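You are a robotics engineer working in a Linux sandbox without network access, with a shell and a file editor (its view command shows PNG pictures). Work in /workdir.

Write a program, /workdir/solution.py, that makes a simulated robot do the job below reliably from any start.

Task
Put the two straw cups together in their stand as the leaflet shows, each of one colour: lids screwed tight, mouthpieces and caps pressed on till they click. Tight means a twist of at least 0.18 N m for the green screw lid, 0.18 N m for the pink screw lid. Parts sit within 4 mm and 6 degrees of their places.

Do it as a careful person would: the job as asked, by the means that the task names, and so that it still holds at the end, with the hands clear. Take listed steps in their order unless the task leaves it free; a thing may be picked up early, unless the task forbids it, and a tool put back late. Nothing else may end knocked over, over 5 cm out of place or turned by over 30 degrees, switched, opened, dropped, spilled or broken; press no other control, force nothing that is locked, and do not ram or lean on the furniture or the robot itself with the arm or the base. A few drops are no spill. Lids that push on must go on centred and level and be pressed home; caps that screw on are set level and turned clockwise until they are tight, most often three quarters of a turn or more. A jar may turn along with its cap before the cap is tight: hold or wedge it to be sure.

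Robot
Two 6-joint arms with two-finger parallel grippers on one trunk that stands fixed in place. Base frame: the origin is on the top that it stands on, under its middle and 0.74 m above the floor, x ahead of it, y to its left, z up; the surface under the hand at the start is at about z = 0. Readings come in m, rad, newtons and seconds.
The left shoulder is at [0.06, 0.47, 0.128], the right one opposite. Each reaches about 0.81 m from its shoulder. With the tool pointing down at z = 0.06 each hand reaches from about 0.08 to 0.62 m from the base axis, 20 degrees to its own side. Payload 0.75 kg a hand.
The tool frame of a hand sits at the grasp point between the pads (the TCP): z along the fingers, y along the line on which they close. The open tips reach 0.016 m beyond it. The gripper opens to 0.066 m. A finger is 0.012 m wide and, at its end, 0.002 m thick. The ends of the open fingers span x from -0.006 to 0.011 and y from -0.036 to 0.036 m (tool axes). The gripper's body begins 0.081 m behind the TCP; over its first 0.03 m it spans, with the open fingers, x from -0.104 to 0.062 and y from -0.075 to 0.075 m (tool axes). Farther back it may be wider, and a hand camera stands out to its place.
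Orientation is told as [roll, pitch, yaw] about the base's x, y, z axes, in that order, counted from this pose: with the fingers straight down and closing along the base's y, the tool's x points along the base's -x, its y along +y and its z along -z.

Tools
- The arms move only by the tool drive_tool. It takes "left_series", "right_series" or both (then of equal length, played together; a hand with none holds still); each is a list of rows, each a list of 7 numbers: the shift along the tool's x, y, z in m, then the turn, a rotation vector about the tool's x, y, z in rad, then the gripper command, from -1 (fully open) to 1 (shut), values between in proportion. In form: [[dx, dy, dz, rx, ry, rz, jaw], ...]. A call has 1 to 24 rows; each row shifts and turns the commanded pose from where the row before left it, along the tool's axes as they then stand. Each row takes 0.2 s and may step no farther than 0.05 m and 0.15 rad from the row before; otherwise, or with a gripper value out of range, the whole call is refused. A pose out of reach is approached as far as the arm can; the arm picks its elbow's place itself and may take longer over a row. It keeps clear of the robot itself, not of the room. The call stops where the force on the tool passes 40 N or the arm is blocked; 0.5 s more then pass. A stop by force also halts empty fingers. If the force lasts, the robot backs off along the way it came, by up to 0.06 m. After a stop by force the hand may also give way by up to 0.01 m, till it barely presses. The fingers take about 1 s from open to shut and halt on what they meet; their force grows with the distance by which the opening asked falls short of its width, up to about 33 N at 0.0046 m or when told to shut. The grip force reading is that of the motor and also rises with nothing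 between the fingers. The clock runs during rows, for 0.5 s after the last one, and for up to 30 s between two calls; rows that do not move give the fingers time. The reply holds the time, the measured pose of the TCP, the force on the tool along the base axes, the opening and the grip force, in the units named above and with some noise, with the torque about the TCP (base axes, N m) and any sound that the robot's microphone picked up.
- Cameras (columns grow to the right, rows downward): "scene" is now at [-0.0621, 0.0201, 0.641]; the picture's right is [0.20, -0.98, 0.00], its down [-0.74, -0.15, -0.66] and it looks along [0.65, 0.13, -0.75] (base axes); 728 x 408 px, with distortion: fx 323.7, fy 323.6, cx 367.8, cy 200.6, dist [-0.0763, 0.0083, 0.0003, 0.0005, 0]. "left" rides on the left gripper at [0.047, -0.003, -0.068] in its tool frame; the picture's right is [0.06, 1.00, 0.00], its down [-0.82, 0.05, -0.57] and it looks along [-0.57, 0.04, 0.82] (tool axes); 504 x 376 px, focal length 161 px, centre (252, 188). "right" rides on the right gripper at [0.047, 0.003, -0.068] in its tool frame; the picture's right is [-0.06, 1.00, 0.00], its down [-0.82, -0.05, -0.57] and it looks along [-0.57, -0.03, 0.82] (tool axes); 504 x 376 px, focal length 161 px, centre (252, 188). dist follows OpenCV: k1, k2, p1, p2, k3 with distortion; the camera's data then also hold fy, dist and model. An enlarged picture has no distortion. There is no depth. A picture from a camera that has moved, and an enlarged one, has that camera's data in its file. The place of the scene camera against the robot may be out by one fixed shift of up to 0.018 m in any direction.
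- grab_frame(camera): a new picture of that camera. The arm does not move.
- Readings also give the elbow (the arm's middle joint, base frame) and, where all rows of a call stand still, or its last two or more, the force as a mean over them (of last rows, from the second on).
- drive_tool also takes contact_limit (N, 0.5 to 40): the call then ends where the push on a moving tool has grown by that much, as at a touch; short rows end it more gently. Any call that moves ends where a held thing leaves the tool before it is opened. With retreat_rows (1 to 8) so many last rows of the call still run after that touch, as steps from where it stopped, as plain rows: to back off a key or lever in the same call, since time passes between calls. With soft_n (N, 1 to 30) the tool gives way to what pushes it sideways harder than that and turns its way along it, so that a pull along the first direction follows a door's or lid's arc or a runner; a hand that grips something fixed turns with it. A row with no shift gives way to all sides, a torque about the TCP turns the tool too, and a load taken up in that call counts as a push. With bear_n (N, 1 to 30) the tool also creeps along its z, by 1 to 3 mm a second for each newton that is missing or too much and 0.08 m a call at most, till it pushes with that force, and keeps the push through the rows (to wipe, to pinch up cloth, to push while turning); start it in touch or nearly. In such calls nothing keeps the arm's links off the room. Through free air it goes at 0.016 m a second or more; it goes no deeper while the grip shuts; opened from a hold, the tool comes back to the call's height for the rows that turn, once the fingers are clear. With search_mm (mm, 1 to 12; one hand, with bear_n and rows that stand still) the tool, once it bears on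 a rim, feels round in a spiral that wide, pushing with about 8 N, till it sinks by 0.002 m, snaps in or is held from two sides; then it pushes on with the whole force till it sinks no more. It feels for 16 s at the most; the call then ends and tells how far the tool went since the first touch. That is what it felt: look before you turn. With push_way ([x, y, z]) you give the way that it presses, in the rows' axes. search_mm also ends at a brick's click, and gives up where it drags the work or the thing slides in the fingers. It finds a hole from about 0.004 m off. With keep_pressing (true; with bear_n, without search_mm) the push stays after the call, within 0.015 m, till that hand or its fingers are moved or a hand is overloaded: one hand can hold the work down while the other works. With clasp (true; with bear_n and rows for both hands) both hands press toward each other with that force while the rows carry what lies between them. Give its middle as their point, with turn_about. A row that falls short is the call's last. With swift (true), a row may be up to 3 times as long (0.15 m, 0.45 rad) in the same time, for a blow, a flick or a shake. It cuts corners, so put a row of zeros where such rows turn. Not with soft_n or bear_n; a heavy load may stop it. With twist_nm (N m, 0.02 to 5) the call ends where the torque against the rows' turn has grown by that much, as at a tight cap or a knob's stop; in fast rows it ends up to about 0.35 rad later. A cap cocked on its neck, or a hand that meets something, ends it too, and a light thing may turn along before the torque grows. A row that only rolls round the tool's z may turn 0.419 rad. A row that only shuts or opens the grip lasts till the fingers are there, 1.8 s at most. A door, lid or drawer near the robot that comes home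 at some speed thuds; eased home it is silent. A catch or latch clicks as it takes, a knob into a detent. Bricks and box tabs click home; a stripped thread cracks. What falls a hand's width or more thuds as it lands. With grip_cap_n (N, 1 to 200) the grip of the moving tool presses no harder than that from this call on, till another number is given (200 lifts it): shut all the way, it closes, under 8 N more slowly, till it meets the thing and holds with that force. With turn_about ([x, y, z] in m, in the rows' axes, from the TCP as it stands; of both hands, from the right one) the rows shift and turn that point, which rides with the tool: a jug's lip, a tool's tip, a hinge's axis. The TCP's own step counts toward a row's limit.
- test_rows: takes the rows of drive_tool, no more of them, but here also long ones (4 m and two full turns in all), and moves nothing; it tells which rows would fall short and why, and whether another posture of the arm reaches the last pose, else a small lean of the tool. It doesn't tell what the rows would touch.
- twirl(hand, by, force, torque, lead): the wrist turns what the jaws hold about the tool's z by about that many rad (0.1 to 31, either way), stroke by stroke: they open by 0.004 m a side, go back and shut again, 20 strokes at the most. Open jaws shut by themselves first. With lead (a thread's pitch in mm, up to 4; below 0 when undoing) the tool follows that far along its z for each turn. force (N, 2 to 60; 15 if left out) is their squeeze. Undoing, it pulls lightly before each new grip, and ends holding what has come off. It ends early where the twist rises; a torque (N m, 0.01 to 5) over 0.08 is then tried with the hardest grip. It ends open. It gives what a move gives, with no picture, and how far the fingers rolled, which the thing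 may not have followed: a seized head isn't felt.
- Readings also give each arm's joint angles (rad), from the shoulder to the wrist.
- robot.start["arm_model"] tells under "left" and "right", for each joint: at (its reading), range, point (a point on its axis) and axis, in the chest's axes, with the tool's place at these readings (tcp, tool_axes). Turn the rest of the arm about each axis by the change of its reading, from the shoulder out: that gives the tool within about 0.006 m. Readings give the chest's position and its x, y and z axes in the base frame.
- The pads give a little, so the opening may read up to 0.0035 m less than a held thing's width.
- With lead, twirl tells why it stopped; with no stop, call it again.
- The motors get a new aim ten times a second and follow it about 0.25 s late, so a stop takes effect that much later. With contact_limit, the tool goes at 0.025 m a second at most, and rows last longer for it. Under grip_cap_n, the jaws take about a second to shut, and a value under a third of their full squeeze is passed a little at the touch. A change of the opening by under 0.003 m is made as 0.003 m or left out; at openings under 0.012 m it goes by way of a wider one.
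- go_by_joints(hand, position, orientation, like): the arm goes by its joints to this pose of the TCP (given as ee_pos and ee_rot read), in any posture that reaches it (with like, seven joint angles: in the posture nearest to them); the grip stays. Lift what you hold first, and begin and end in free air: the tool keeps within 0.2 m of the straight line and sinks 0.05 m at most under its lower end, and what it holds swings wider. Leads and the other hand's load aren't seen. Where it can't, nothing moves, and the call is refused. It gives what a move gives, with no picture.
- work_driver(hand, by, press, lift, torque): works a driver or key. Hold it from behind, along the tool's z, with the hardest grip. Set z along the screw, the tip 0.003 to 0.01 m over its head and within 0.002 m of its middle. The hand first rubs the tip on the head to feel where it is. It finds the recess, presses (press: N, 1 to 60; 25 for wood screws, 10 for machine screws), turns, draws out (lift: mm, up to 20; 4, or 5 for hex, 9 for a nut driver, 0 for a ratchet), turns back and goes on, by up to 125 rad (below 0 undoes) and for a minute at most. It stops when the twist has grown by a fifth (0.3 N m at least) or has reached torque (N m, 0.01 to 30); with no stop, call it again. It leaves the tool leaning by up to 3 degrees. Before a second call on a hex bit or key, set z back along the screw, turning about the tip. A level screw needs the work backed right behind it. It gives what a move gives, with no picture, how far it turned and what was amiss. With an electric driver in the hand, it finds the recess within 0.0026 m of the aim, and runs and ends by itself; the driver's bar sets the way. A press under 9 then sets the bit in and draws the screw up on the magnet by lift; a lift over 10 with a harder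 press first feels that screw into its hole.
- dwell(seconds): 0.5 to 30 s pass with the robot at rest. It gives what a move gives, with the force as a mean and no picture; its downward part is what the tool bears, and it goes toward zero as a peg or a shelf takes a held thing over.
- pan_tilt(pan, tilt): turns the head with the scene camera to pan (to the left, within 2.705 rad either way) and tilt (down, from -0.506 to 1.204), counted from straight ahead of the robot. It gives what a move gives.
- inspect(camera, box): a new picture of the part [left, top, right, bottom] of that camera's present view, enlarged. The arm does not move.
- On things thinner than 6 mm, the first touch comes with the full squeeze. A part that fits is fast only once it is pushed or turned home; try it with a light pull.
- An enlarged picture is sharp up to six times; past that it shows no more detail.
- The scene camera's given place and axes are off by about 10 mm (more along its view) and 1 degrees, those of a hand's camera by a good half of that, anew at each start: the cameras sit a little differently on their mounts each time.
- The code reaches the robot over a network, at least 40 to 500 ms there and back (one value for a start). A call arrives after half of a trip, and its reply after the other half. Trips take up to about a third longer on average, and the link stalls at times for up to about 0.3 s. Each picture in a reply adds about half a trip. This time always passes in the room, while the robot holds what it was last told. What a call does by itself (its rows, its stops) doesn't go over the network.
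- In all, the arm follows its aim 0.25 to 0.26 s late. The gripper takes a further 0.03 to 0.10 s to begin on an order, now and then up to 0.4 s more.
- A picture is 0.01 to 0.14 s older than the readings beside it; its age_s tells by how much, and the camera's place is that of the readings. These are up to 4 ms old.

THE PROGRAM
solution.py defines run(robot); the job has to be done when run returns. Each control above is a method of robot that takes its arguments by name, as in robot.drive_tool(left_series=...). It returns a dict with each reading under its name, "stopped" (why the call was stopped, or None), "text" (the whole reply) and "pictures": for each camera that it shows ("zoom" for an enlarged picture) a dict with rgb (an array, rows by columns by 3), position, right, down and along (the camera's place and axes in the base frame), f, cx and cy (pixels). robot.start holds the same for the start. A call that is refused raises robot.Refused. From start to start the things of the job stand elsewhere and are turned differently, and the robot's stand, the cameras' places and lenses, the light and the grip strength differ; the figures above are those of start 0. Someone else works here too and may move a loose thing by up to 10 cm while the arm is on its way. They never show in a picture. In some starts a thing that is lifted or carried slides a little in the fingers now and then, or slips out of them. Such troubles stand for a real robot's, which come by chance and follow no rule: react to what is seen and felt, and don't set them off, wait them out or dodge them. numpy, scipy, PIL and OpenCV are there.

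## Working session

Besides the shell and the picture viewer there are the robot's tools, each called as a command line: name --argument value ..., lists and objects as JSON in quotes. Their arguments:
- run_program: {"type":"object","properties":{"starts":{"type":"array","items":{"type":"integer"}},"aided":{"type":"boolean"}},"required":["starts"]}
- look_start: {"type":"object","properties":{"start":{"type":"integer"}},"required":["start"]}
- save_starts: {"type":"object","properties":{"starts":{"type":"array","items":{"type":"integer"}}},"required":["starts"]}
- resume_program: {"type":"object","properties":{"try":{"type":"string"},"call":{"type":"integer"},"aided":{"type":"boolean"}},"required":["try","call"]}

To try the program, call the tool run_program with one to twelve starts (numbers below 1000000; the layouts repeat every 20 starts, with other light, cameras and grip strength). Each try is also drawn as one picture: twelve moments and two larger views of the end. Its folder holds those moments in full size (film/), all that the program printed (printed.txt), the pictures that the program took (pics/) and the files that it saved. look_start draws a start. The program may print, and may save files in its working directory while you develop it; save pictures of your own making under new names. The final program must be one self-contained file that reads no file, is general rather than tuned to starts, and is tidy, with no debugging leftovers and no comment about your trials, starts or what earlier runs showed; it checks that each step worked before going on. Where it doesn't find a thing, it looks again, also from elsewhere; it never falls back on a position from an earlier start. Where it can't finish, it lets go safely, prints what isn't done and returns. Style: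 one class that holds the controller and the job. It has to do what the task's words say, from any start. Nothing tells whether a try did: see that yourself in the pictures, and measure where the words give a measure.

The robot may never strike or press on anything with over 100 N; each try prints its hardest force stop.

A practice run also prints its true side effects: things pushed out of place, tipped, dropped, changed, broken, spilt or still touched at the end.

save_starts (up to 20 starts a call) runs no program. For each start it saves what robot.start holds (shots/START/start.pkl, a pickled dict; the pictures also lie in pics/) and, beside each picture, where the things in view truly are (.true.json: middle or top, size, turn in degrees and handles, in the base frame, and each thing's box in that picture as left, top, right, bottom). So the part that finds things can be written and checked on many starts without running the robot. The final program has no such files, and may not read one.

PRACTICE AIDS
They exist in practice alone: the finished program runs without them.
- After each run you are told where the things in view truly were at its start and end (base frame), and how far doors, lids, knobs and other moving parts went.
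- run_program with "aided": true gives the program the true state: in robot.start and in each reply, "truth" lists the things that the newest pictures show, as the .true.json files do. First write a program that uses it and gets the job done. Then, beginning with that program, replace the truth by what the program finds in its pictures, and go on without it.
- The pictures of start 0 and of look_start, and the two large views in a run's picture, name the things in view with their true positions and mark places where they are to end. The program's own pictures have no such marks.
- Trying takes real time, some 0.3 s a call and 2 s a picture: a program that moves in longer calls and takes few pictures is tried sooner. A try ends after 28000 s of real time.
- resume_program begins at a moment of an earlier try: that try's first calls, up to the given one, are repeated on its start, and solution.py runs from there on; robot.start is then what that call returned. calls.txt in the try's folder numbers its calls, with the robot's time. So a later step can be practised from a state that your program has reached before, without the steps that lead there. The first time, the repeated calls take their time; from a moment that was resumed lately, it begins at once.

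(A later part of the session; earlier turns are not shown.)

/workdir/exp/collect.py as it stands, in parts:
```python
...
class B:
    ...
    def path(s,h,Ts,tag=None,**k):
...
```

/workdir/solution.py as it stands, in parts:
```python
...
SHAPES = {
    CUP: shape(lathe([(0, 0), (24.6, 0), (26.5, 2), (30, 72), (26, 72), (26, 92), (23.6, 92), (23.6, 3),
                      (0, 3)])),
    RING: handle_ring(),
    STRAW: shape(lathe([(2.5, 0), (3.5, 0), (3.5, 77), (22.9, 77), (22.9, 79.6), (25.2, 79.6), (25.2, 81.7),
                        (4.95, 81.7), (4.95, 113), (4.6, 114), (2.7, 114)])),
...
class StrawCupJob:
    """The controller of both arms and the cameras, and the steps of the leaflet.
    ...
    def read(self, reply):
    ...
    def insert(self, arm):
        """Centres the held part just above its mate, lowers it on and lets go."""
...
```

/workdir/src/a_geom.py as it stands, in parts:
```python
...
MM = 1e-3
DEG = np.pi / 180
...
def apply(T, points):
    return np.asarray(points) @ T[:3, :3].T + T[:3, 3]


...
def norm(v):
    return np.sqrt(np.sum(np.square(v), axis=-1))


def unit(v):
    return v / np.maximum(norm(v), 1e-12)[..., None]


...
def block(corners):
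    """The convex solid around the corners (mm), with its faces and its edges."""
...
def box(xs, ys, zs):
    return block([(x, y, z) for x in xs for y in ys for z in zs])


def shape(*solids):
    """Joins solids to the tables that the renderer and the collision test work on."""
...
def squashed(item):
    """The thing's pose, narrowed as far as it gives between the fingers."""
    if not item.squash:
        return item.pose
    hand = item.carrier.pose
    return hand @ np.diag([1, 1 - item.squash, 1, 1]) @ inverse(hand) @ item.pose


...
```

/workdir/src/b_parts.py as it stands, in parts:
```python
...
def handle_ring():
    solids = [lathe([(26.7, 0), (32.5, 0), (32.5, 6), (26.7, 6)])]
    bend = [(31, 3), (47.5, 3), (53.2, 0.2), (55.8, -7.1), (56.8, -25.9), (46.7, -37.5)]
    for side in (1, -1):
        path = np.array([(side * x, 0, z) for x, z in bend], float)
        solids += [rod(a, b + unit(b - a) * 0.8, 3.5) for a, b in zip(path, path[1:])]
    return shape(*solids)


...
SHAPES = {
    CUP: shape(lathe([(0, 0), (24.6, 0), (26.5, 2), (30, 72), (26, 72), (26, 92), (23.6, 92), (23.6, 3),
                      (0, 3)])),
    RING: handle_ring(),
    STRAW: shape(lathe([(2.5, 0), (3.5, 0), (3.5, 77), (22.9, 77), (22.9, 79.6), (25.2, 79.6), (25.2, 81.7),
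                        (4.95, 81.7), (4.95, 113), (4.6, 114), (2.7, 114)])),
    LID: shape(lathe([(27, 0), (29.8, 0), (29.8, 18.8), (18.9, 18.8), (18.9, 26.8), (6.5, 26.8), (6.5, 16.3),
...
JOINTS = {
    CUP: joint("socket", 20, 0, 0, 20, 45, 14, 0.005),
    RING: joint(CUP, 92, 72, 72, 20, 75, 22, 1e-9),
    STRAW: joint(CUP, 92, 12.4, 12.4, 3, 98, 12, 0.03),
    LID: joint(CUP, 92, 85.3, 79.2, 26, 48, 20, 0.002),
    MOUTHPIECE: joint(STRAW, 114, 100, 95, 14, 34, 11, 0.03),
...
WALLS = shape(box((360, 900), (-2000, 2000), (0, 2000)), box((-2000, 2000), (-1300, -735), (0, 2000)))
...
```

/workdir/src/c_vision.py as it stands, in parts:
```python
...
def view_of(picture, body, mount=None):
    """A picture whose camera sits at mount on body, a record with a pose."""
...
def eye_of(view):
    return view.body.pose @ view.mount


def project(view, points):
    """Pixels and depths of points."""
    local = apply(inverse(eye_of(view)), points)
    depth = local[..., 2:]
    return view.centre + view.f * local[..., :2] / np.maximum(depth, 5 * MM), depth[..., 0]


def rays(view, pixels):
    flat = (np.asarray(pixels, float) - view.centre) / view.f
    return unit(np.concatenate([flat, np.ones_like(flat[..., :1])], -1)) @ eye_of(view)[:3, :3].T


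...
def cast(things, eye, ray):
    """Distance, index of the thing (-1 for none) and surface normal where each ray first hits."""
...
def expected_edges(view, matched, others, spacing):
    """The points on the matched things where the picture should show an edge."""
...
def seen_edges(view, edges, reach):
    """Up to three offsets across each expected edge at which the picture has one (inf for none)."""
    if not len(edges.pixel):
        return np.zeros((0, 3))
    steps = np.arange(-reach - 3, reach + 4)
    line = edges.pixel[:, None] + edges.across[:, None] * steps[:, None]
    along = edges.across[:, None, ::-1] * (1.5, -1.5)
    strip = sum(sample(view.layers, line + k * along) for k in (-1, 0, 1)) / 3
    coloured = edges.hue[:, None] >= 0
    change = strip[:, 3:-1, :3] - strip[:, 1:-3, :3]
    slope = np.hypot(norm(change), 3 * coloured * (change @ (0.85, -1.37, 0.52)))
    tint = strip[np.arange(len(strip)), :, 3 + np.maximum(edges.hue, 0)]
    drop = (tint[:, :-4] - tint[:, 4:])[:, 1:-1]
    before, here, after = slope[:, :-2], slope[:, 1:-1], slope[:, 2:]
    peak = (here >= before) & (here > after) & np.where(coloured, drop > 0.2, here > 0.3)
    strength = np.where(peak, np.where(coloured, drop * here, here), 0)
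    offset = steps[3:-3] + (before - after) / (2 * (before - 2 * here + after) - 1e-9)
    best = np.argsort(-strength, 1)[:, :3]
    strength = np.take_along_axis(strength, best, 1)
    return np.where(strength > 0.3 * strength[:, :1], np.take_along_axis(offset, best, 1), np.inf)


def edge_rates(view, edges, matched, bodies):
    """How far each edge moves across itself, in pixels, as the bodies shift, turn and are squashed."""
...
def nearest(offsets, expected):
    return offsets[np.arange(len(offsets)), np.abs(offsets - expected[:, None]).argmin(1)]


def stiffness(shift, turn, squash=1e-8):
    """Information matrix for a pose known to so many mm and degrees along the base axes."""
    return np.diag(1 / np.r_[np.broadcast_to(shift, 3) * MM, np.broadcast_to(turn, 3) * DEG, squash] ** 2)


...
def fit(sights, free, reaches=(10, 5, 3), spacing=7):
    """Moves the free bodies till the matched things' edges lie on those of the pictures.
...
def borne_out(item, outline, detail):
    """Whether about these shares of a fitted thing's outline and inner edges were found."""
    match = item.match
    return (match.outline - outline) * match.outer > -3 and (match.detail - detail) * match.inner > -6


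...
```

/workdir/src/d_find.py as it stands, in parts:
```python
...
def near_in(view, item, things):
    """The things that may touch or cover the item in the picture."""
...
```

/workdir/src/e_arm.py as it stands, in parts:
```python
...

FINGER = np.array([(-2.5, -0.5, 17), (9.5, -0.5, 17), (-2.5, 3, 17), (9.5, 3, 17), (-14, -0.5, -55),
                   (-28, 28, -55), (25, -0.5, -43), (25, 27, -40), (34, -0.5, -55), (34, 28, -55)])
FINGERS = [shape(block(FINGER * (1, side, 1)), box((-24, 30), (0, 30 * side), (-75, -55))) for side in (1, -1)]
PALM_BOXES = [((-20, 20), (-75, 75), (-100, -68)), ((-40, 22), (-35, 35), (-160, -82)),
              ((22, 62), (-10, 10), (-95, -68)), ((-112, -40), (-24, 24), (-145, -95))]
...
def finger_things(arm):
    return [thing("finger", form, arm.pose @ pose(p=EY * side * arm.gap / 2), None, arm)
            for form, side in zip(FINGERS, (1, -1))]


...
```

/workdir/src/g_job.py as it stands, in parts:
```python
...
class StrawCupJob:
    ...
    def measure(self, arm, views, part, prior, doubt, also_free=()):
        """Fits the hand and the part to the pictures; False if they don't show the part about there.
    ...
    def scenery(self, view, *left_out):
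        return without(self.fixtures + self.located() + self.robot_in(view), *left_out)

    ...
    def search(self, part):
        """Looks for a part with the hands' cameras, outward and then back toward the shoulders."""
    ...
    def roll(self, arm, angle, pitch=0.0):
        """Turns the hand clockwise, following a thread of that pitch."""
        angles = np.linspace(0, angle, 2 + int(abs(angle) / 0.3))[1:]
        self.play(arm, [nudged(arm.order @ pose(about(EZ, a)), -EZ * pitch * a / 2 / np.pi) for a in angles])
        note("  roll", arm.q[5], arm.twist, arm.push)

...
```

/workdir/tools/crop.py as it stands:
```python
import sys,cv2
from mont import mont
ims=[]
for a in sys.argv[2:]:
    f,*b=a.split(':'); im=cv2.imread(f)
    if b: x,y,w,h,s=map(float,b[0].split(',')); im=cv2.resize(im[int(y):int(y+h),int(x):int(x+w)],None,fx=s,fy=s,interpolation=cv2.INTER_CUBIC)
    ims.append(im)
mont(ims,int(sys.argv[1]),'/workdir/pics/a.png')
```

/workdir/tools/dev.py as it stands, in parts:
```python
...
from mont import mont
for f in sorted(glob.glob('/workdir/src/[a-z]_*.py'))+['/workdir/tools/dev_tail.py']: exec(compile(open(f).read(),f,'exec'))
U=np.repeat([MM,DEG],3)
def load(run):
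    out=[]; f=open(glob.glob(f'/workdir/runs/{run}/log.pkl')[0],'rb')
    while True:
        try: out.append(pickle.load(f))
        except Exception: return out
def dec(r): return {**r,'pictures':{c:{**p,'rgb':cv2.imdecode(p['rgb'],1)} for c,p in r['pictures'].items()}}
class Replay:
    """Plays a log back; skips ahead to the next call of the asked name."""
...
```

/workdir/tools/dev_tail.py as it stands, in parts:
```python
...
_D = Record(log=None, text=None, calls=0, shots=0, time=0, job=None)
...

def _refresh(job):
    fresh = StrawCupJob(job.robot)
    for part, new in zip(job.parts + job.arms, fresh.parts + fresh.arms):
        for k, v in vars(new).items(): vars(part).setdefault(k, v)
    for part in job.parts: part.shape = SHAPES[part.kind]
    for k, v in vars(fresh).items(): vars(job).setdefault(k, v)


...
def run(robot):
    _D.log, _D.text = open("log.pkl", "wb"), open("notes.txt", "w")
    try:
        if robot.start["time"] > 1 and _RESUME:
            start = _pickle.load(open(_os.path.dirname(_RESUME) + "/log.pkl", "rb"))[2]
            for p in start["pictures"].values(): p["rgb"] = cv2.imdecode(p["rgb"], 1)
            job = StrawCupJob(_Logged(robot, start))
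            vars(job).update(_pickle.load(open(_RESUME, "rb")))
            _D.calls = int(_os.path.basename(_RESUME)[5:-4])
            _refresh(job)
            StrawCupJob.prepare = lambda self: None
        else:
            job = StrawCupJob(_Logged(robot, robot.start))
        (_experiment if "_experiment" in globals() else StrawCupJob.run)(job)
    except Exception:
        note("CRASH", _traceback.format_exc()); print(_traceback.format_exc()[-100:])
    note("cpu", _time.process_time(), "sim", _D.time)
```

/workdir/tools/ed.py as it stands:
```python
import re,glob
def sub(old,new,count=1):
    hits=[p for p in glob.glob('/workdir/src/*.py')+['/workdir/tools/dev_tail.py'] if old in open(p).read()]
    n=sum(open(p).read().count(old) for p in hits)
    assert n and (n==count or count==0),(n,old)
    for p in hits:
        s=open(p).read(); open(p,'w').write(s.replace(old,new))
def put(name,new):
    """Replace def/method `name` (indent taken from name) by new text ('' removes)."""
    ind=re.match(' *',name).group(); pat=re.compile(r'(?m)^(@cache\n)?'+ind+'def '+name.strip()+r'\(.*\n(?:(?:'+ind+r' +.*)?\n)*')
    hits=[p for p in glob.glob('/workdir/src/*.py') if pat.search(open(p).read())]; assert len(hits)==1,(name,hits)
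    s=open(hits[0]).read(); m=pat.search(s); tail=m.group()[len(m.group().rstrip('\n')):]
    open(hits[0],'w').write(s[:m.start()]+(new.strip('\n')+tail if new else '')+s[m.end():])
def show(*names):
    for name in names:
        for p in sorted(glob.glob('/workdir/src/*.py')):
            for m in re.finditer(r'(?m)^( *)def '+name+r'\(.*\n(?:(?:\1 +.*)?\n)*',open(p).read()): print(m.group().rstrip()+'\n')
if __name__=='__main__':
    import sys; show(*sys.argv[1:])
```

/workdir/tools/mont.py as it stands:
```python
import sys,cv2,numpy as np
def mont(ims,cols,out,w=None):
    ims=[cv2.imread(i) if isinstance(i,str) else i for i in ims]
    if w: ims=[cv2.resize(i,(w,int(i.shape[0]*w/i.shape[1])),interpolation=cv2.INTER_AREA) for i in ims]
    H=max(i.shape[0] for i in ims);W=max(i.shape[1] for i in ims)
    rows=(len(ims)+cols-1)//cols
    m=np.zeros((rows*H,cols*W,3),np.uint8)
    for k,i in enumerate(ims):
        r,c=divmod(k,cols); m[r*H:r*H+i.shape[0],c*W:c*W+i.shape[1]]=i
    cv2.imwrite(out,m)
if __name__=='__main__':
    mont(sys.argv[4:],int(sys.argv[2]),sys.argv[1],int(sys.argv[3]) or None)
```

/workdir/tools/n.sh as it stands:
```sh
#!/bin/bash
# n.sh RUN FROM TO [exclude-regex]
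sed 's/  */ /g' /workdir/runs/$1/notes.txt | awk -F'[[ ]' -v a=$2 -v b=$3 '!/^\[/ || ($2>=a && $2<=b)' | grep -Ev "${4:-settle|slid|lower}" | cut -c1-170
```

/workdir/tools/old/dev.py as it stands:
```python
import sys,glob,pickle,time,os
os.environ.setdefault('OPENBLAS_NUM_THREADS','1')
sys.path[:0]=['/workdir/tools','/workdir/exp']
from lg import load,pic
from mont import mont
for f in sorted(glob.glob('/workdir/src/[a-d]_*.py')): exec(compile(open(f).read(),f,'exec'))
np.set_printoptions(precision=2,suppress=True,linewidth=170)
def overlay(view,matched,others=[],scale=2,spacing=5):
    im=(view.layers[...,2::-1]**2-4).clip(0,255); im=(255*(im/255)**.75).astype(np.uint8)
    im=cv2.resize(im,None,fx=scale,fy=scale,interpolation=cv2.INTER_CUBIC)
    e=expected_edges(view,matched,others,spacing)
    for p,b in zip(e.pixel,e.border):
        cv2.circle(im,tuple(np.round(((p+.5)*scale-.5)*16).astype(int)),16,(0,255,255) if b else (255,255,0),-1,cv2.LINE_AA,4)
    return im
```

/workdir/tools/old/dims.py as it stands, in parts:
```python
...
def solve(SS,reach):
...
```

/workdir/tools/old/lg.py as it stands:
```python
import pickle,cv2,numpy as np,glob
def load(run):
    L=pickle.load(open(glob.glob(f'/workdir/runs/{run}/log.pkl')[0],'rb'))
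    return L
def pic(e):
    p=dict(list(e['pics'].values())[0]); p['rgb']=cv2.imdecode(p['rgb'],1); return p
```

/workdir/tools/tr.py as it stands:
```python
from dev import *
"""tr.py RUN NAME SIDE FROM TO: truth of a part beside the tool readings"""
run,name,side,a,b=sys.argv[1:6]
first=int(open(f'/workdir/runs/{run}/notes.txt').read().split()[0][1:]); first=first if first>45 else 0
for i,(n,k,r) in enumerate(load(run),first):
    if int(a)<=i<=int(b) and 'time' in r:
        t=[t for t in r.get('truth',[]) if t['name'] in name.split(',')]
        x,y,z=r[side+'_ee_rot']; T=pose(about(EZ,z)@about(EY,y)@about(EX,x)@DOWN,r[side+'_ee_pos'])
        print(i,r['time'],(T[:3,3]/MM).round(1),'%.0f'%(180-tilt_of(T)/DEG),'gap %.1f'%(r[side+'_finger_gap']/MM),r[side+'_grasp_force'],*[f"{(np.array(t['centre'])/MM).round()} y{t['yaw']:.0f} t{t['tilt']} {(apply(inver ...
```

View /workdir/pics/a.png

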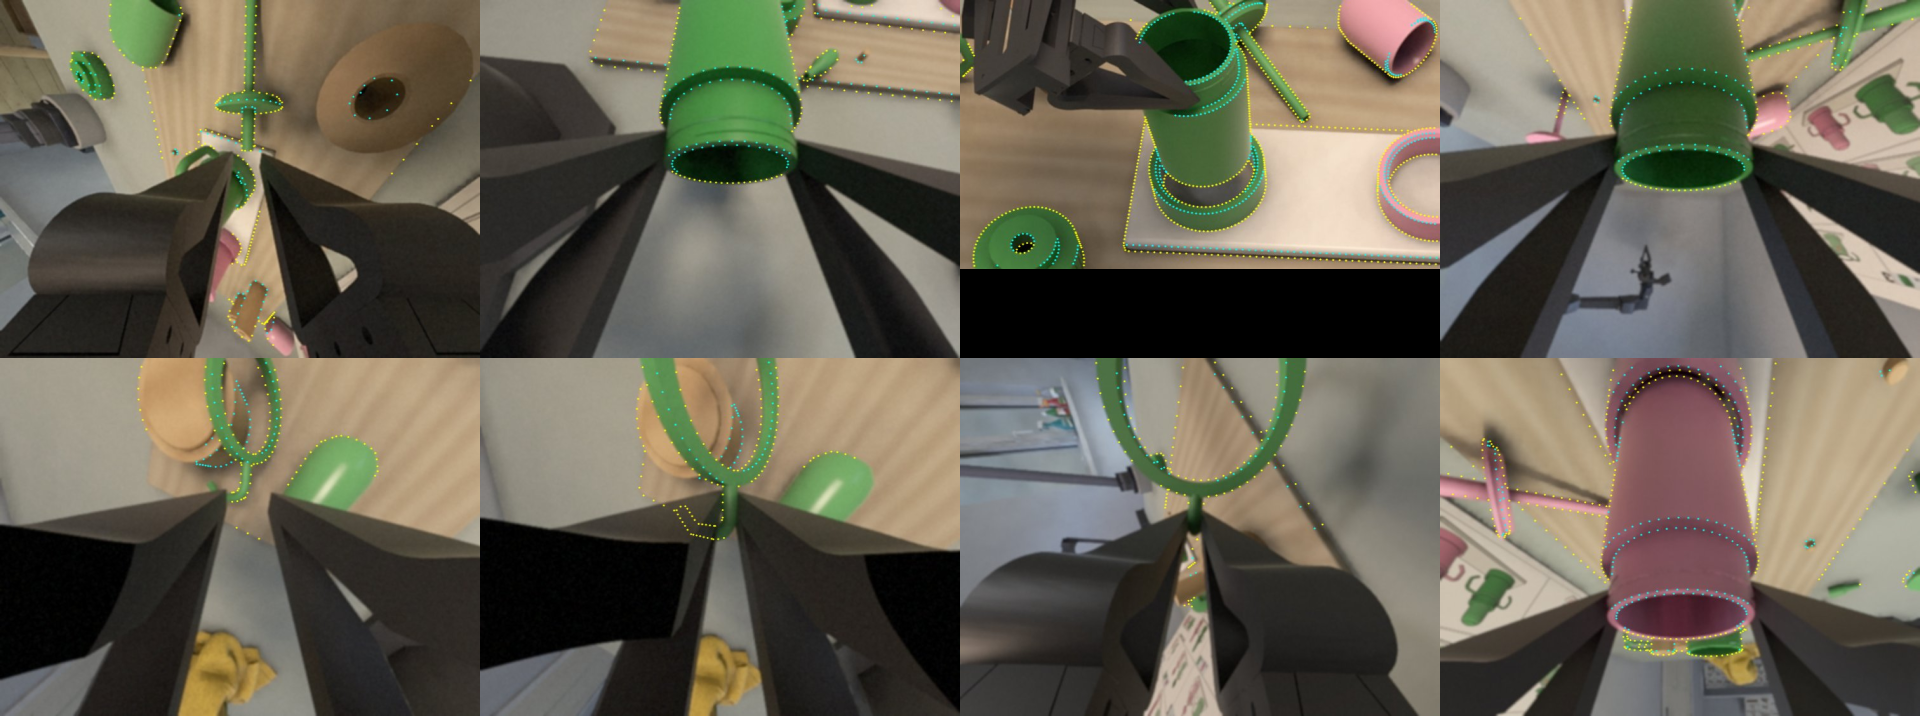

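```bash
cd /workdir; python3 - <<'E'
import sys; sys.path.insert(0,'tools')
from ed import *
sub('''def _refresh(job):''','''def _forms():
    return {**{k: v for k, v in globals().items() if isinstance(v, Record) and hasattr(v, "cones")}, **SHAPES}


class _Pack(_pickle.Pickler):
    def persistent_id(self, x):
        return self.names.get(id(x))


def _dump_measure(job, arm, views, *rest):
    pack = _Pack(_D.measures)
    pack.names = {id(v): k for k, v in _forms().items()}
    pack.names.update({id(v.layers): k - len(views) + 1 for k, v in enumerate(views)})
    _pickle.dump((_D.calls, rest[0].name), _D.measures)
    pack.dump(({k: v for k, v in vars(job).items() if k not in ("robot", "reply")}, arm, views, *rest))
    _D.measures.flush()
    return _measure(job, arm, views, *rest)


_measure = StrawCupJob.measure


def _refresh(job):''')
sub('''    try:
        if robot.start["time"] > 1 and _RESUME:''','''    _D.measures, StrawCupJob.measure = open("measures.pkl", "wb"), _dump_measure
    try:
        if robot.start["time"] > 1 and _RESUME:''')
E
cat > tools/redump.py <<'E'
import dev,sys,os,re,pickle
run=sys.argv[1]; src=open(f'/workdir/runs/{run}/solution.py').read(); tail=open('/workdir/tools/dev_tail.py').read()
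g={'__name__':'old'}; exec(src+'\n'+tail[tail.index('def _forms'):tail.index('def _refresh')],g)
g['note']=lambda *a:None; g['_D']=dev._D; dev._D.measures=open(f'/workdir/runs/{run}/measures.pkl','wb'); g['StrawCupJob'].measure=g['_dump_measure']
R=dev.Replay(run)
try: g['StrawCupJob'](R).run()
except Exception as e: print('end',repr(e))
print(run,R.i,len(R.L))
E
cd tools; time (for s in 10 11 12 13 14 15 16 18 19; do echo 027_start$s; done | xargs -P2 -n1 python3 redump.py | grep -v "Not done"); cd ..; X='settle|slid|checkpoint|lower'; tools/n.sh 027_start15 538 552 $X | cut -c1-125; tools/n.sh 027_start12 470 477 $X | cut -c1-125
```

```text
027_start10 1056 1057
027_start11 916 917
027_start12 598 599
027_start13 1038 1039
027_start14 872 873
027_start15 703 704
027_start16 877 878
027_start18 888 889
027_start19 647 648
[541 o123] plan green mouthpiece right 0.72 0.00 0.37 0.35 tilt 23.57 50.00 17.00 30.00 0
[543 o124] measure [ 0.29 0.08 -0.67 -0.2 0.36 0.06] green mouthpiece 1.00 22 0.00 0 
[543 o124] pick moved [ 3.12 -2.5 -5.03 7.91 2.08 9.73]
[543 o124] found green mouthpiece [ 315.11 -145.4 14.57] 85.84 True 0.88 0.02 1.00
[543 o125] TROUBLE the green mouthpiece has moved
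[548 o126] TROUBLE no hand can get at the green mouthpiece
[552 o127] TROUBLE no hand can get at the green mouthpiece
[472 o106] WIDER pink screw lid 0.07 70 0.41 157
[472 o108] measure [-1.3 0.77 -0.24 -0.06 -0.31 0.11] pink screw lid 0.91 22 0.47 32 
[472 o108] off pink screw lid [ 0.16 3.91 -16.85] 23.89 0.00 mate [ -0.13 -67.9 19.8 ] 0.09
[477 o109] TROUBLE no hand can get at the pink screw lid
real	4m38.634s
user	8m13.465s
sys	0m6.903s
```

```bash
cd /workdir; python3 tools/crop.py 3 runs/027_start15/o124_m.jpg:280,130,200,180,3 runs/027_start15/o125_stock.jpg:280,130,200,180,3 runs/027_start12/o116_m.jpg:280,130,200,180,3; python3 tools/ed.py set_down guesses resting_poses; cd tools; python3 tr.py 027_start15 'green mouthpiece' right 536 543
```

```text
def set_down(view, item, supports):
    """Slides a thing along the line of sight till it rests on the supports; False if it can't."""
    slides = np.arange(-30, 24)[:, None] * 1.5 * MM * unit(middle_of(item) - eye_of(view)[:3, 3])
    gaps = clearance(apply(item.pose, item.shape.skin) + slides[:, None], 0, supports).min(1)
    best = np.argmin(np.abs(gaps) + 0.1 * norm(slides))
    item.pose = nudged(item.pose, slides[best])
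    return abs(gaps[best]) < 5 * MM

def guesses(view, parts, weights, ignored):
    """Poses at which the parts' silhouettes cover the patches of their colour."""
    seen = np.uint8(weights > 0.3)
    count, labels, boxes, _ = cv2.connectedComponentsWithStats(cv2.dilate(seen & ~ignored, np.ones((5, 5))))
    areas, tint = np.bincount(labels[seen > 0], minlength=count), np.maximum(weights, 0)
    found = []
    for part in parts:
        form, options, attitudes = part.shape, [], resting_poses(part.kind)
        for area, (left, top, width, height, _) in zip(areas[1:], boxes[1:]):
            spot, local = np.array([2 * left + width, 2 * top + height]), []
            for T in attitudes if area > 25 else []:
                level = apply(T, form.centre)[2] + 5 * MM
                middle = on_level(view, spot, level)
                scale = view.f / project(view, middle)[1] / 2
                if norm(middle[:2]) > 0.95 or area < 0.05 * (form.radius * scale) ** 2:
                    break
                mask, corner = silhouette(view, form, nudged(T, middle - apply(T, form.centre)), 3)
                size = np.array(mask.shape[::-1])
                start = np.array([left, top]) - size * 3 // 4
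                span = np.array([width, height]) + size * 3 // 2
                band = cv2.dilate(mask, np.ones((7, 7))) - mask
                score = (cv2.matchTemplate(window(weights, start, span), mask, cv2.TM_CCORR)
                         - cv2.matchTemplate(window(tint, start, span), band, cv2.TM_CCORR))
                _, best, _, at = cv2.minMaxLoc(score)
                middle = on_level(view, spot + 2 * (start + at - corner), level)
                local.append((best, best / mask.sum(), placed(part, nudged(T, middle - apply(T, form.centre)))))
            kept = []
            for _, quality, guess in sorted(local, key=lambda option: -option[0]):
                if quality > 0.15 and len(kept) < 5 and not any(alike_poses(guess, other) for other in kept):
                    kept.append(guess)
                    options.append((quality - 0.04 * len(kept), guess))
        found += [guess for _, guess in sorted(options, key=lambda option: -option[0])[:12]]
    return found

def resting_poses(kind):
    """The ways in which a part can lie on a level top, with its middle over the origin."""
    form, poses = SHAPES[kind], []
    for tilt in RESTING_TILTS[kind]:
        count = (36 if kind == STRAW else 24) if tilt % 180 else 12 if kind == RING else 1
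        for yaw in np.arange(count) * (10 if kind == STRAW else 15) * DEG:
            R = about(EZ, yaw) @ about(EX, tilt * DEG)
            poses.append(pose(R, np.r_[-(R @ form.centre)[:2], -(form.points @ R[2]).min()]))
    return poses

537 679.9 [ 269.2 -563.6  282.6] 3 gap 49.6 0.1 [ 329. -143.   17.] y14 t90 [-90. 414. 267.]
542 685.5 [ 326.8 -165.2   69.8] 22 gap 30.4 0.1 [ 329. -143.   17.] y14 t90 [ 0.  6. 57.]
```

View /workdir/pics/a.png

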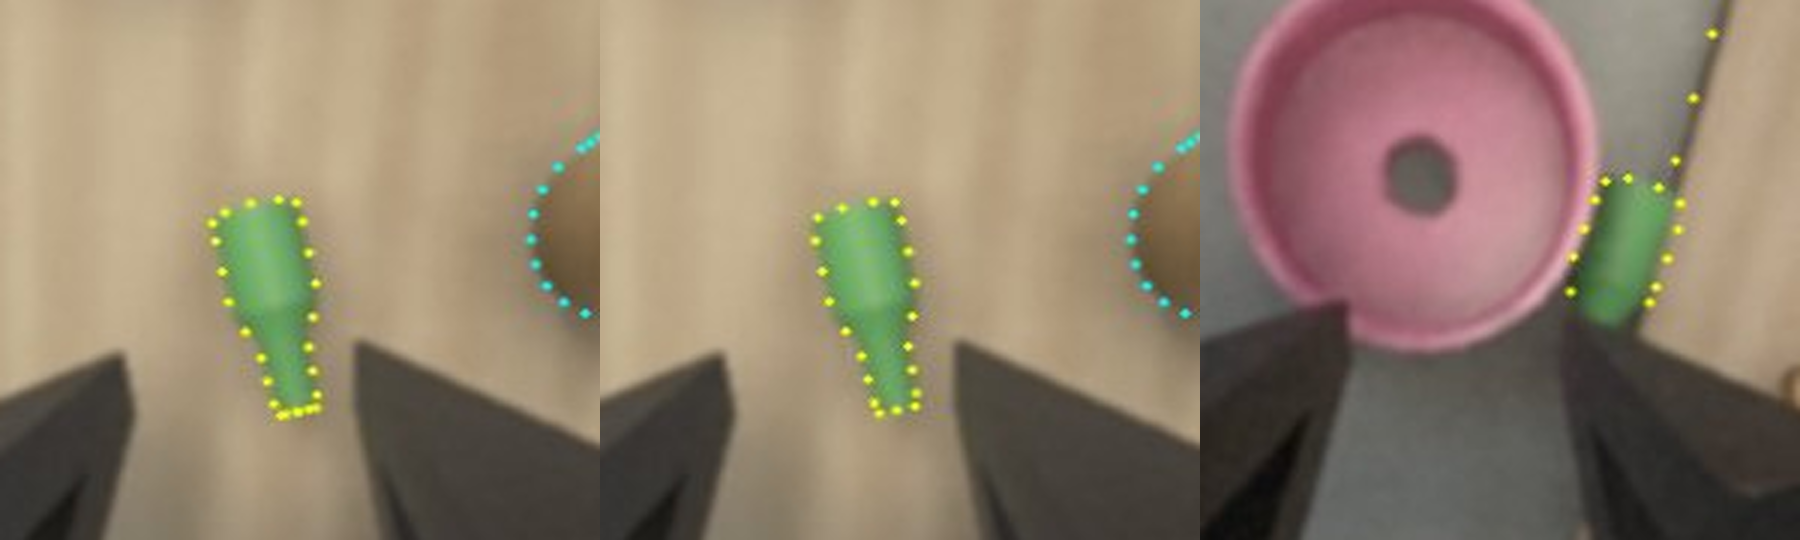

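```bash
cd /workdir
cat >> tools/dev.py <<'E'
def measures(run,want=lambda call,name:True):
    """Yields (call, job, args) of each logged measure()."""
    L=load(run); f=open(f'/workdir/runs/{run}/measures.pkl','rb'); forms={**_forms(),'WALL':WALLS}
    first=int(open(f'/workdir/runs/{run}/notes.txt').read().split()[0][1:]); first=first if first>45 else 0
    class Un(pickle.Unpickler):
        def persistent_load(s,k): return forms[k] if isinstance(k,str) else k
    while True:
        try: call,name=pickle.load(f); d,*args=Un(f).load()
        except EOFError: return
        if not want(call,name): continue
        for v in args[1]:
            n,k,r=L[call-first+v.layers]; v.layers=view_of(dec(r)['pictures']['zoom' if n=='inspect' else k['camera']],None).layers
        j=StrawCupJob.__new__(StrawCupJob); vars(j).update(d); yield call,j,args
E
cd tools; cat > t14.py <<'E'
from dev import *
out=[]
for run,calls in (('027_start19',(212,67)),('027_start15',(167,)),('027_start10',(258,)),('027_start11',(163,)),('027_start13',(607,))):
    for call,j,(arm,views,*_) in measures(run,lambda c,n:c in calls):
        v=views[-1]; im=(v.layers[..., 2::-1] ** 2 - 4).clip(0, 255); im=(255*(im/255)**.6).astype(np.uint8).copy()
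        px=np.dstack(np.meshgrid(np.arange(v.size[0]),np.arange(v.size[1]))).reshape(-1,2)
        d,i,n=cast(finger_things(arm),eye_of(v)[:3,3],rays(v,px)); n=n.reshape(*im.shape).astype(np.float32)
        im[np.abs(cv2.Laplacian(n,-1)).sum(-1)>.1]=(0,0,255); out.append(im); print(arm.mount[:3,3]/MM,arm.gap)
cv2.imwrite('/workdir/pics/a.png',np.vstack([np.hstack(out[i:i+3]) for i in (0,3)]))
E
python3 t14.py
```

```text
[ 31.49  -5.4  -54.19] 0.0498
[ 31.49  -5.4  -54.19] 0.0057
[ 46.44   0.6  -65.75] 0.006
[ 47.29  -7.08 -68.62] 0.017
[ 46.6    5.98 -70.09] 0.0496
[ 46.14  -7.09 -73.64] 0.0499
```

View /workdir/pics/a.png

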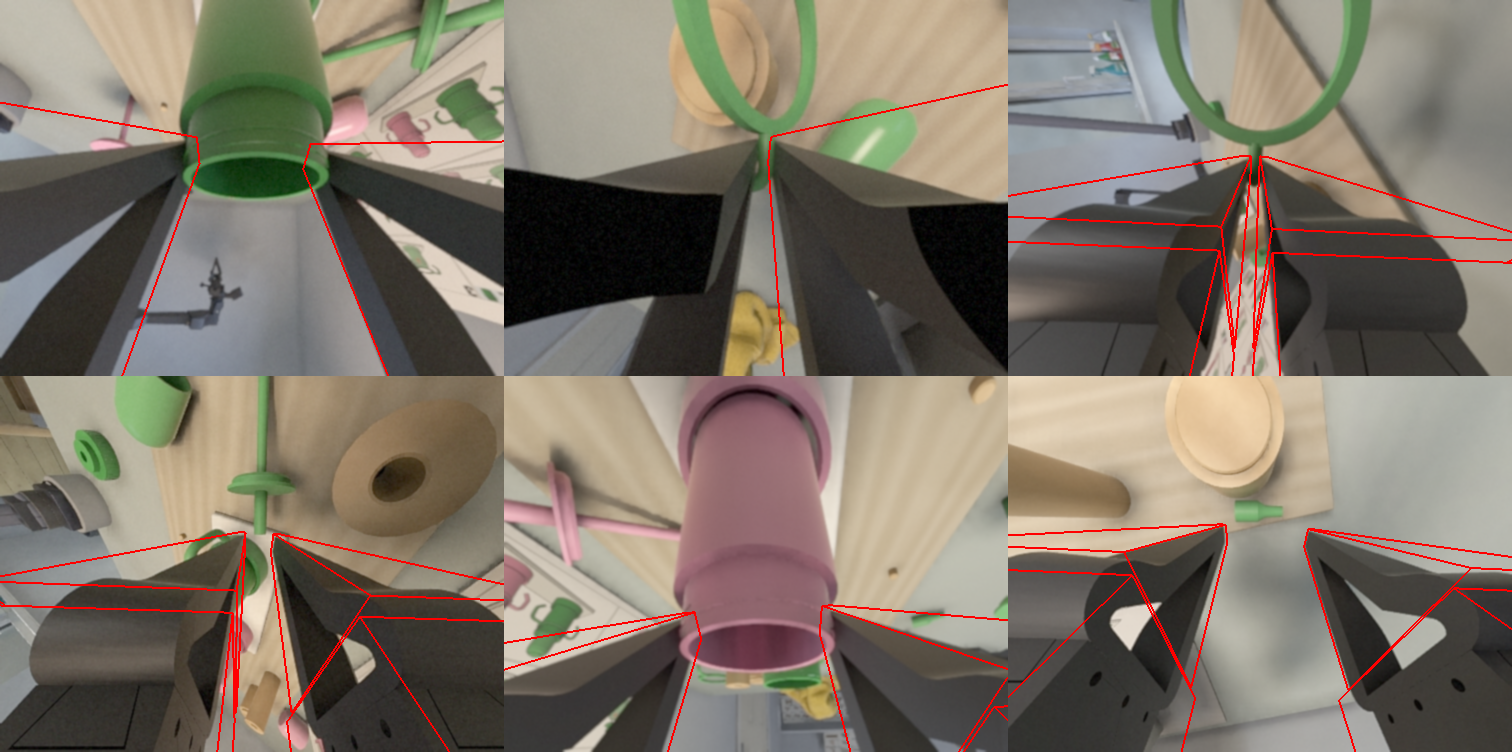

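```bash
cd /workdir; python3 - <<'E'
import sys; sys.path.insert(0,'tools')
from ed import *
sub("""FINGER = np.array([(-2.5, -0.5, 17), (9.5, -0.5, 17), (-2.5, 3, 17), (9.5, 3, 17), (-14, -0.5, -55),
                   (-28, 28, -55), (25, -0.5, -43), (25, 27, -40), (34, -0.5, -55), (34, 28, -55)])
FINGERS = [shape(block(FINGER * (1, side, 1)), box((-24, 30), (0, 30 * side), (-75, -55))) for side in (1, -1)]""",
"""FINGER = np.array([(-2.5, -0.5, 17), (9.5, -0.5, 17), (-2.5, 3, 17), (9.5, 3, 17), (-14, -0.5, -55),
                   (-28, 28, -55), (25, -0.5, -43), (25, 27, -40), (34, -0.5, -55), (34, 28, -55)])
FINGERS = [shape(block(FINGER[:8] * (1, side, 1)), block(FINGER[4:] * (1, side, 1)),
                 box((-24, 30), (0, 30 * side), (-75, -55))) for side in (1, -1)]""")
E
cd tools; cat > mv.py <<'E'
from dev import *
"""mv.py RUN:CALL ...: reruns a logged measure; unmatched edges red (no edge) or magenta (off)"""
import dev; dev.note=lambda *a:None
out=[]
for a in sys.argv[1:]:
    run,c=a.split(':')
    for call,j,args in measures(run,lambda k,n:k==int(c)):
        ok=j.measure(*args); part=args[2]; print(a,ok,{k:round(float(v),2) for k,v in vars(part.match).items()})
        for v in args[1]:
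            im=(v.layers[..., 2::-1] ** 2 - 4).clip(0, 255); im=(255*(im/255)**.7).astype(np.uint8).copy()
            e=expected_edges(v,[part],j.scenery(v,part),7); r=np.abs(nearest(seen_edges(v,e,4),np.zeros(len(e.pixel))))
            tol=3.2*np.hypot(.4,v.f/project(v,e.point)[1]*.1*MM)
            for p,x,t in zip(e.pixel,r,tol): cv2.circle(im,tuple(np.round(p*16).astype(int)),20,(0,0,255) if np.isinf(x) else (255,0,255) if x>t else (255,255,0),-1,cv2.LINE_AA,4)
            out.append(im[16:392,112:616] if im.shape[1]>600 else im)
out+=[0*out[0]]*(-len(out)%min(4,len(out)))
cv2.imwrite('/workdir/pics/a.png',np.vstack([np.hstack(out[i:i+4]) for i in range(0,len(out),4)]))
E
python3 mv.py 027_start11:163 027_start19:67 027_start19:212 027_start15:167 027_start11:367
```

```text
027_start11:163 False {'outline': 0.55, 'outer': 134.0, 'detail': 0.9, 'inner': 208.0, 'share': 0.77, 'count': 262.0, 'worth': 44.0}
027_start19:67 False {'outline': 0.57, 'outer': 128.0, 'detail': 0.97, 'inner': 179.0, 'share': 0.8, 'count': 247.0, 'worth': 46.9}
027_start19:212 True {'outline': 0.74, 'outer': 54.0, 'detail': 0.57, 'inner': 23.0, 'share': 0.69, 'count': 53.0, 'worth': 8.5}
027_start15:167 True {'outline': 0.56, 'outer': 57.0, 'detail': 0.77, 'inner': 22.0, 'share': 0.62, 'count': 49.0, 'worth': 1.4}
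027_start11:367 True {'outline': 0.92, 'outer': 99.0, 'detail': 0.84, 'inner': 50.0, 'share': 0.89, 'count': 133.0, 'worth': 41.8}
```

View /workdir/pics/a.png

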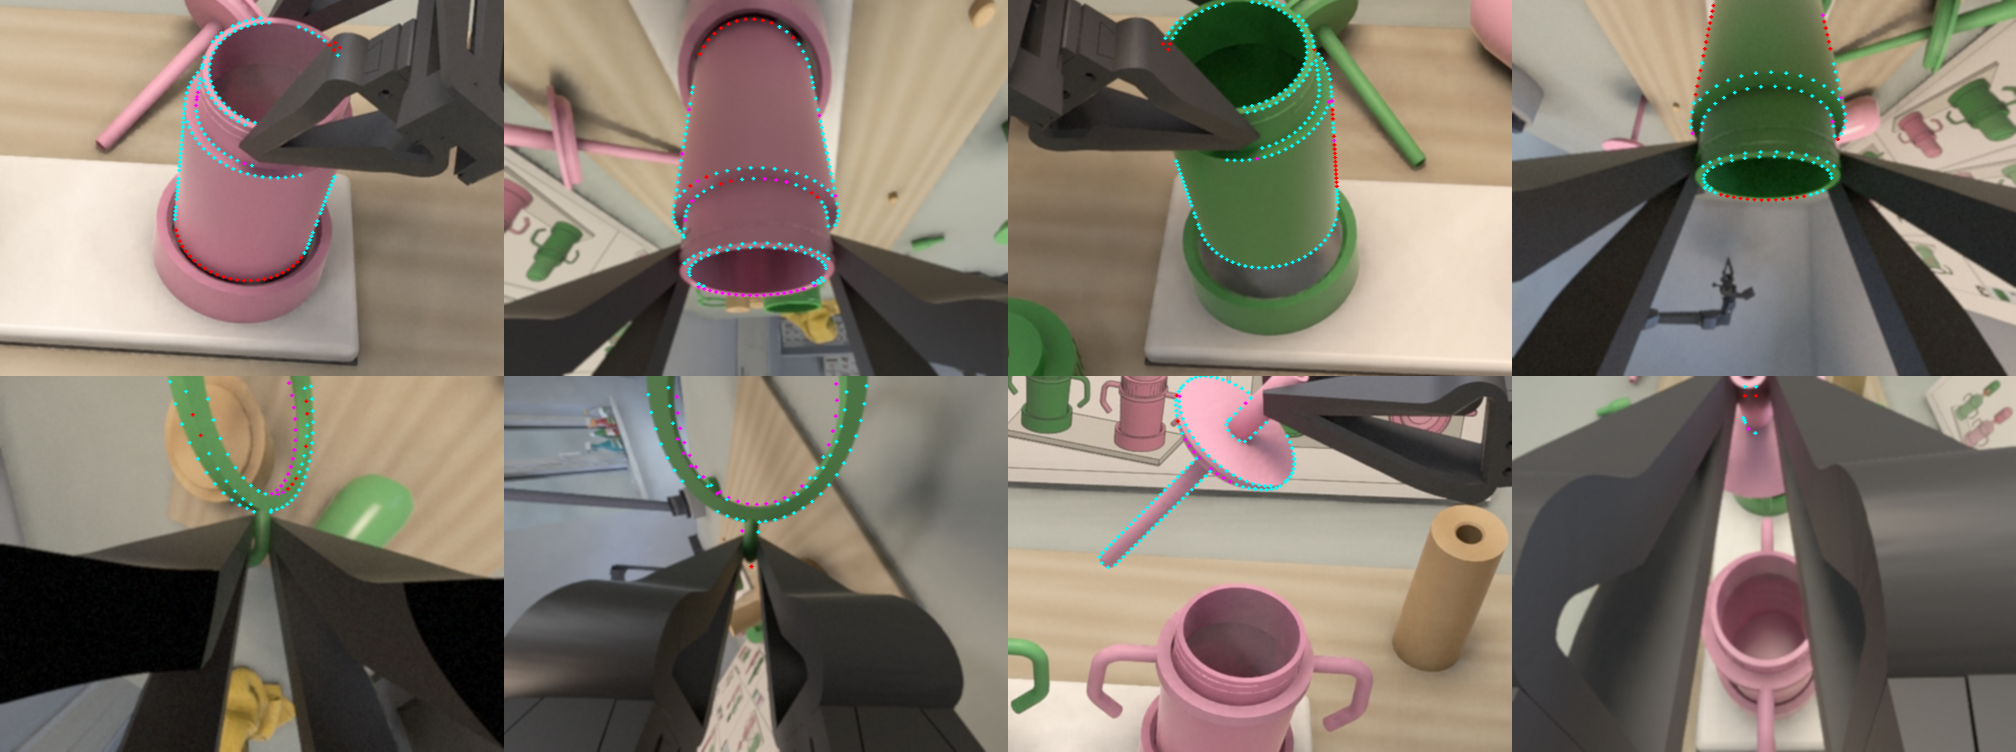

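```bash
cd /workdir; python3 - <<'E'
import sys; sys.path.insert(0,'tools')
from ed import *
sub("""    peak = (here >= before) & (here > after) & np.where(coloured, drop > 0.2, here > 0.3)
    strength = np.where(peak, np.where(coloured, drop * here, here), 0)""",
"""    tinted = (drop > 0.2) | (drop > -0.1) & (here > 1) & (tint[:, :reach + 2].max(1, keepdims=True) > 0.3)
    peak = (here >= before) & (here > after) & np.where(coloured, tinted, here > 0.3)
    strength = np.where(peak, np.where(coloured, (drop + 0.15) * here, here), 0)""")
E
cd tools; cat > shp1.py <<'E'
from dev import *
import dev; dev.note=lambda *a:None
"""collects fitted single-part scenes"""
run=sys.argv[1]; out=[]
for call,j,args in measures(run):
    arm,views,part=args[:3]
    fit([(v,[part],near_in(v,part,j.scenery(v,part))) for v in views],[(arm,stiffness(1.2,.2)),(part,args[3]/9)],(22,14,8,5,4))
    if not borne_out(part,.6,.5): continue
    for v in views:
        e=expected_edges(v,[part],near_in(v,part,j.scenery(v,part)),5)
        if len(e.pixel)<25: continue
        r=nearest(seen_edges(v,e,6),np.zeros(len(e.pixel))); R,sc=edge_rates(v,e,[part],[part]); k=np.isfinite(r)
        T=squashed(part); out.append((part.kind,apply(inverse(T),e.point)[k],(R[:,:3]@T[:3,:3])[k],R[k],r[k],e.border[k],v.body is arm,part.carrier is arm))
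pickle.dump(out,open(f'/tmp/shp_{run}.pkl','wb'))
E
cat > shp2.py <<'E'
from dev import *
D=[x for f in glob.glob('/tmp/shp_*.pkl') for x in pickle.load(open(f,'rb'))]
import re
src=open('/workdir/src/b_parts.py').read()
P={k:np.array(eval(re.search(n+r'lathe\((\[.*?\])\)',src,re.S).group(1)),float) for k,n in zip(KINDS,(r'CUP: shape\(',r'solids = \[',r'STRAW: shape\(',r'LID: shape\(',r'MOUTHPIECE: shape\(',r'CAP: shape\('))}
for kind in KINDS:
    p=P[kind]; n=len(p); S=[]
    for k,loc,push,R,r,border,hand,held in D:
        if k!=kind: continue
        rz=np.c_[norm(loc[:,:2]),loc[:,2]]/MM; a,b=p,np.roll(p,-1,0)
        t=(((rz[:,None]-a)*(b-a)).sum(-1)/((b-a)**2).sum(-1)).clip(0,1); d=norm(rz[:,None]-a-t[...,None]*(b-a)); s=d.argmin(1); i=np.arange(len(s)); t=t[i,s]; on=d[i,s]<.05
        g=np.c_[(push[:,:2]*unit(loc[:,:2])).sum(1),push[:,2]]*MM*on[:,None]; J=np.zeros((len(s),n,2)); J[i,s]+=g*(1-t)[:,None]; J[i,(s+1)%n]+=g*t[:,None]
        S.append((np.c_[J.reshape(len(s),-1),border],R*np.r_[[5*MM]*3,[5*DEG]*3,JOINTS[kind].give*3*held],r))
    x=np.zeros(2*n+1); ys=[np.zeros(7) for s in S]
    for it in range(8):
        H=np.eye(2*n+1)*len(S)*.15; g=0*x
        for (J,R,r),y in zip(S,ys):
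            w=1/(1+((r-J@x-R@y)/(2 if it<4 else 1))**2)**2*60/max(len(r),60); A=inverse(R.T*w@R+np.eye(7)*.3); y[:]=A@(R.T*w)@(r-J@x)
            B=J.T*w@R; H+=J.T*w@J-B@A@B.T; g+=J.T*w@r-B@A@(R.T*w@r)
        x=np.linalg.solve(H,g)
    print(kind,len(S),'bias',x[-1].round(2),' '.join('(%.1f%+.1f,%.1f%+.1f)'%(a[0],d[0],a[1],d[1]) for a,d in zip(p,x[:-1].reshape(-1,2))))
E
time (for s in 10 11 12 13 14 15 16 18 19; do echo 027_start$s; done | xargs -P2 -n1 python3 shp1.py); python3 shp2.py
```

```text
cup 242 bias -0.14 (0.0+0.0,0.0+0.0) (24.6-0.0,0.0-0.0) (26.5+0.2,2.0-0.1) (30.0-0.2,72.0-0.1) (26.0+0.1,72.0+0.0) (26.0+0.0,92.0-0.1) (23.6+0.1,92.0-0.0) (23.6+1.0,3.0+0.3) (0.0+0.0,3.0+0.0)
handle ring 211 bias -0.31 (26.7+0.2,0.0+0.8) (32.5-0.0,0.0-0.2) (32.5+0.1,6.0-0.0) (26.7-0.0,6.0-0.1)
valve straw 223 bias -0.24 (2.5+0.0,0.0-0.0) (3.5+0.0,0.0+0.1) (3.5+0.0,77.0+0.0) (22.9-0.7,77.0-0.9) (22.9-0.1,79.6+0.0) (25.2+0.1,79.6+0.2) (25.2+0.1,81.7+0.2) (5.0-0.2,81.7+0.4) (5.0+0.1,113.0+0.0) (4.6-0.0,114.0-0.1) (2.7+0.0,114.0+0.0)
screw lid 340 bias 0.17 (27.0+0.0,0.0+0.0) (29.8+0.1,0.0-0.0) (29.8-0.1,18.8-0.1) (18.9+0.0,18.8-0.0) (18.9+0.0,26.8-0.1) (6.5+0.1,26.8+0.0) (6.5+0.3,16.3+0.3) (27.0+0.0,16.3+0.0)
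mouthpiece 258 bias -0.06 (6.4-0.1,0.0-0.1) (8.5-0.1,0.0-0.1) (8.5-0.0,17.8-0.0) (4.8-0.1,24.1+0.1) (4.1+0.1,38.0+0.0) (2.6-0.1,38.0+0.1) (2.6+0.1,16.0+0.0) (6.4+0.0,16.0-0.0)
dust cap 201 bias -0.66 (20.6+0.0,0.0-0.0) (22.2+0.1,0.0-0.1) (22.0+0.2,39.3-0.0) (19.8+0.3,48.7+0.1) (14.0-0.1,54.9+0.1) (0.0-0.0,54.9-0.0) (0.0+0.0,53.0+0.0) (20.3+0.0,41.0-0.0)
real	0m36.613s
user	1m7.234s
sys	0m1.752s
```

```bash
cd /workdir; python3 - <<'E'
import sys; sys.path.insert(0,'tools')
from ed import *
sub("[(26.7, 0), (32.5, 0), (32.5, 6), (26.7, 6)]","[(27.9, 0), (32.5, 0), (32.5, 6), (26.7, 6), (26.7, 1.5)]")
sub("(3.5, 77), (22.9, 77), (22.9, 79.6), (25.2, 79.6), (25.2, 81.7),\n                        (4.95, 81.7)","(3.5, 76), (22, 76), (22.8, 79.7), (25.2, 79.7), (25.2, 81.8),\n                        (4.9, 81.8)")
sub("(26.5, 2), (30, 72)","(26.6, 2), (29.8, 72)")
E
cd tools; for s in 10 11 12 13 14 15 16 18 19; do echo 027_start$s; done | xargs -P2 -n1 python3 shp1.py; python3 shp2.py | head -3
cat > ms.py <<'E'
from dev import *
import dev; W=[]; dev.note=lambda t,*a:W.append(1) if 'WIDER' in t else None
run=sys.argv[1]; out=[]
for call,j,args in measures(run):
    W.clear(); ok=j.measure(*args); p=args[2]; m=p.match
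    out.append((run,call,p.kind,len(args[1]),p.carrier is args[0],ok,len(W),m.outline,m.outer,m.detail,m.inner))
pickle.dump(out,open(f'/tmp/ms_{run}.pkl','wb'))
E
for s in 10 11 12 13 14 15 16 18 19; do echo 027_start$s; done | xargs -P2 -n1 python3 ms.py; cat > ms2.py <<'E'
import glob,pickle,sys
D=[x for f in sorted(glob.glob(f'/tmp/ms_{sys.argv[1]}.pkl')) for x in pickle.load(open(f,'rb'))]
print(len(D))
for x in D:
    if x[6] or not x[5]: print(x[0][9:],x[1],x[2][-5:],x[3],'held'*x[4],'' if x[5] else 'FAIL','%.2f/%d %.2f/%d'%x[7:],end='; ')
E
python3 ms2.py '027*'
```

```text
cup 242 bias -0.16 (0.0+0.0,0.0+0.0) (24.6-0.0,0.0+0.0) (26.6+0.1,2.0-0.1) (29.8-0.0,72.0-0.1) (26.0+0.1,72.0+0.0) (26.0+0.0,92.0-0.1) (23.6+0.1,92.0-0.0) (23.6+1.0,3.0+0.3) (0.0+0.0,3.0+0.0)
handle ring 213 bias -0.32 (27.9-0.1,0.0+0.1) (32.5-0.0,0.0-0.1) (32.5+0.1,6.0+0.0) (26.7-0.0,6.0-0.1) (26.7+0.1,1.5-0.3)
valve straw 223 bias -0.25 (2.5+0.0,0.0-0.0) (3.5+0.0,0.0+0.0) (3.5+0.0,76.0-0.0) (22.0-0.2,76.0-0.3) (22.8-0.3,79.7-0.0) (25.2+0.1,79.7+0.1) (25.2+0.1,81.8+0.1) (4.9-0.1,81.8+0.3) (5.0+0.1,113.0+0.0) (4.6-0.0,114.0-0.1) (2.7+0.0,114.0-0.0)
892
10 832 piece 2   1.00/20 0.97/72; 11 113 cup 1 held FAIL 0.05/22 0.40/57; 11 114 cup 1 held FAIL 0.04/27 0.38/56; 11 367 straw 2 held  0.98/99 0.76/46; 11 770 t cap 1   1.00/39 0.00/0; 11 777 t cap 1   1.00/38 0.00/0; 12 472 w lid 2   0.79/28 0.67/36; 12 503 piece 1   0.67/12 0.00/0; 12 517 piece 1 held  0.95/38 0.00/0; 12 538 piece 1 held  0.00/0 0.00/0; 14 55 cup 1   1.00/46 0.50/32; 14 62 cup 1   0.95/43 0.40/30; 14 669 piece 2   1.00/39 0.88/26; 14 774 piece 1  FAIL 0.00/9 0.00/2; 14 782 piece 1   0.00/1 0.00/0; 14 789 piece 1  FAIL 0.00/11 0.00/0; 14 796 piece 1  FAIL 0.00/7 0.00/0; 18 58 cup 1   0.88/25 0.68/28; 18 725 piece 1  FAIL 0.00/11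 1.00/3; 
```

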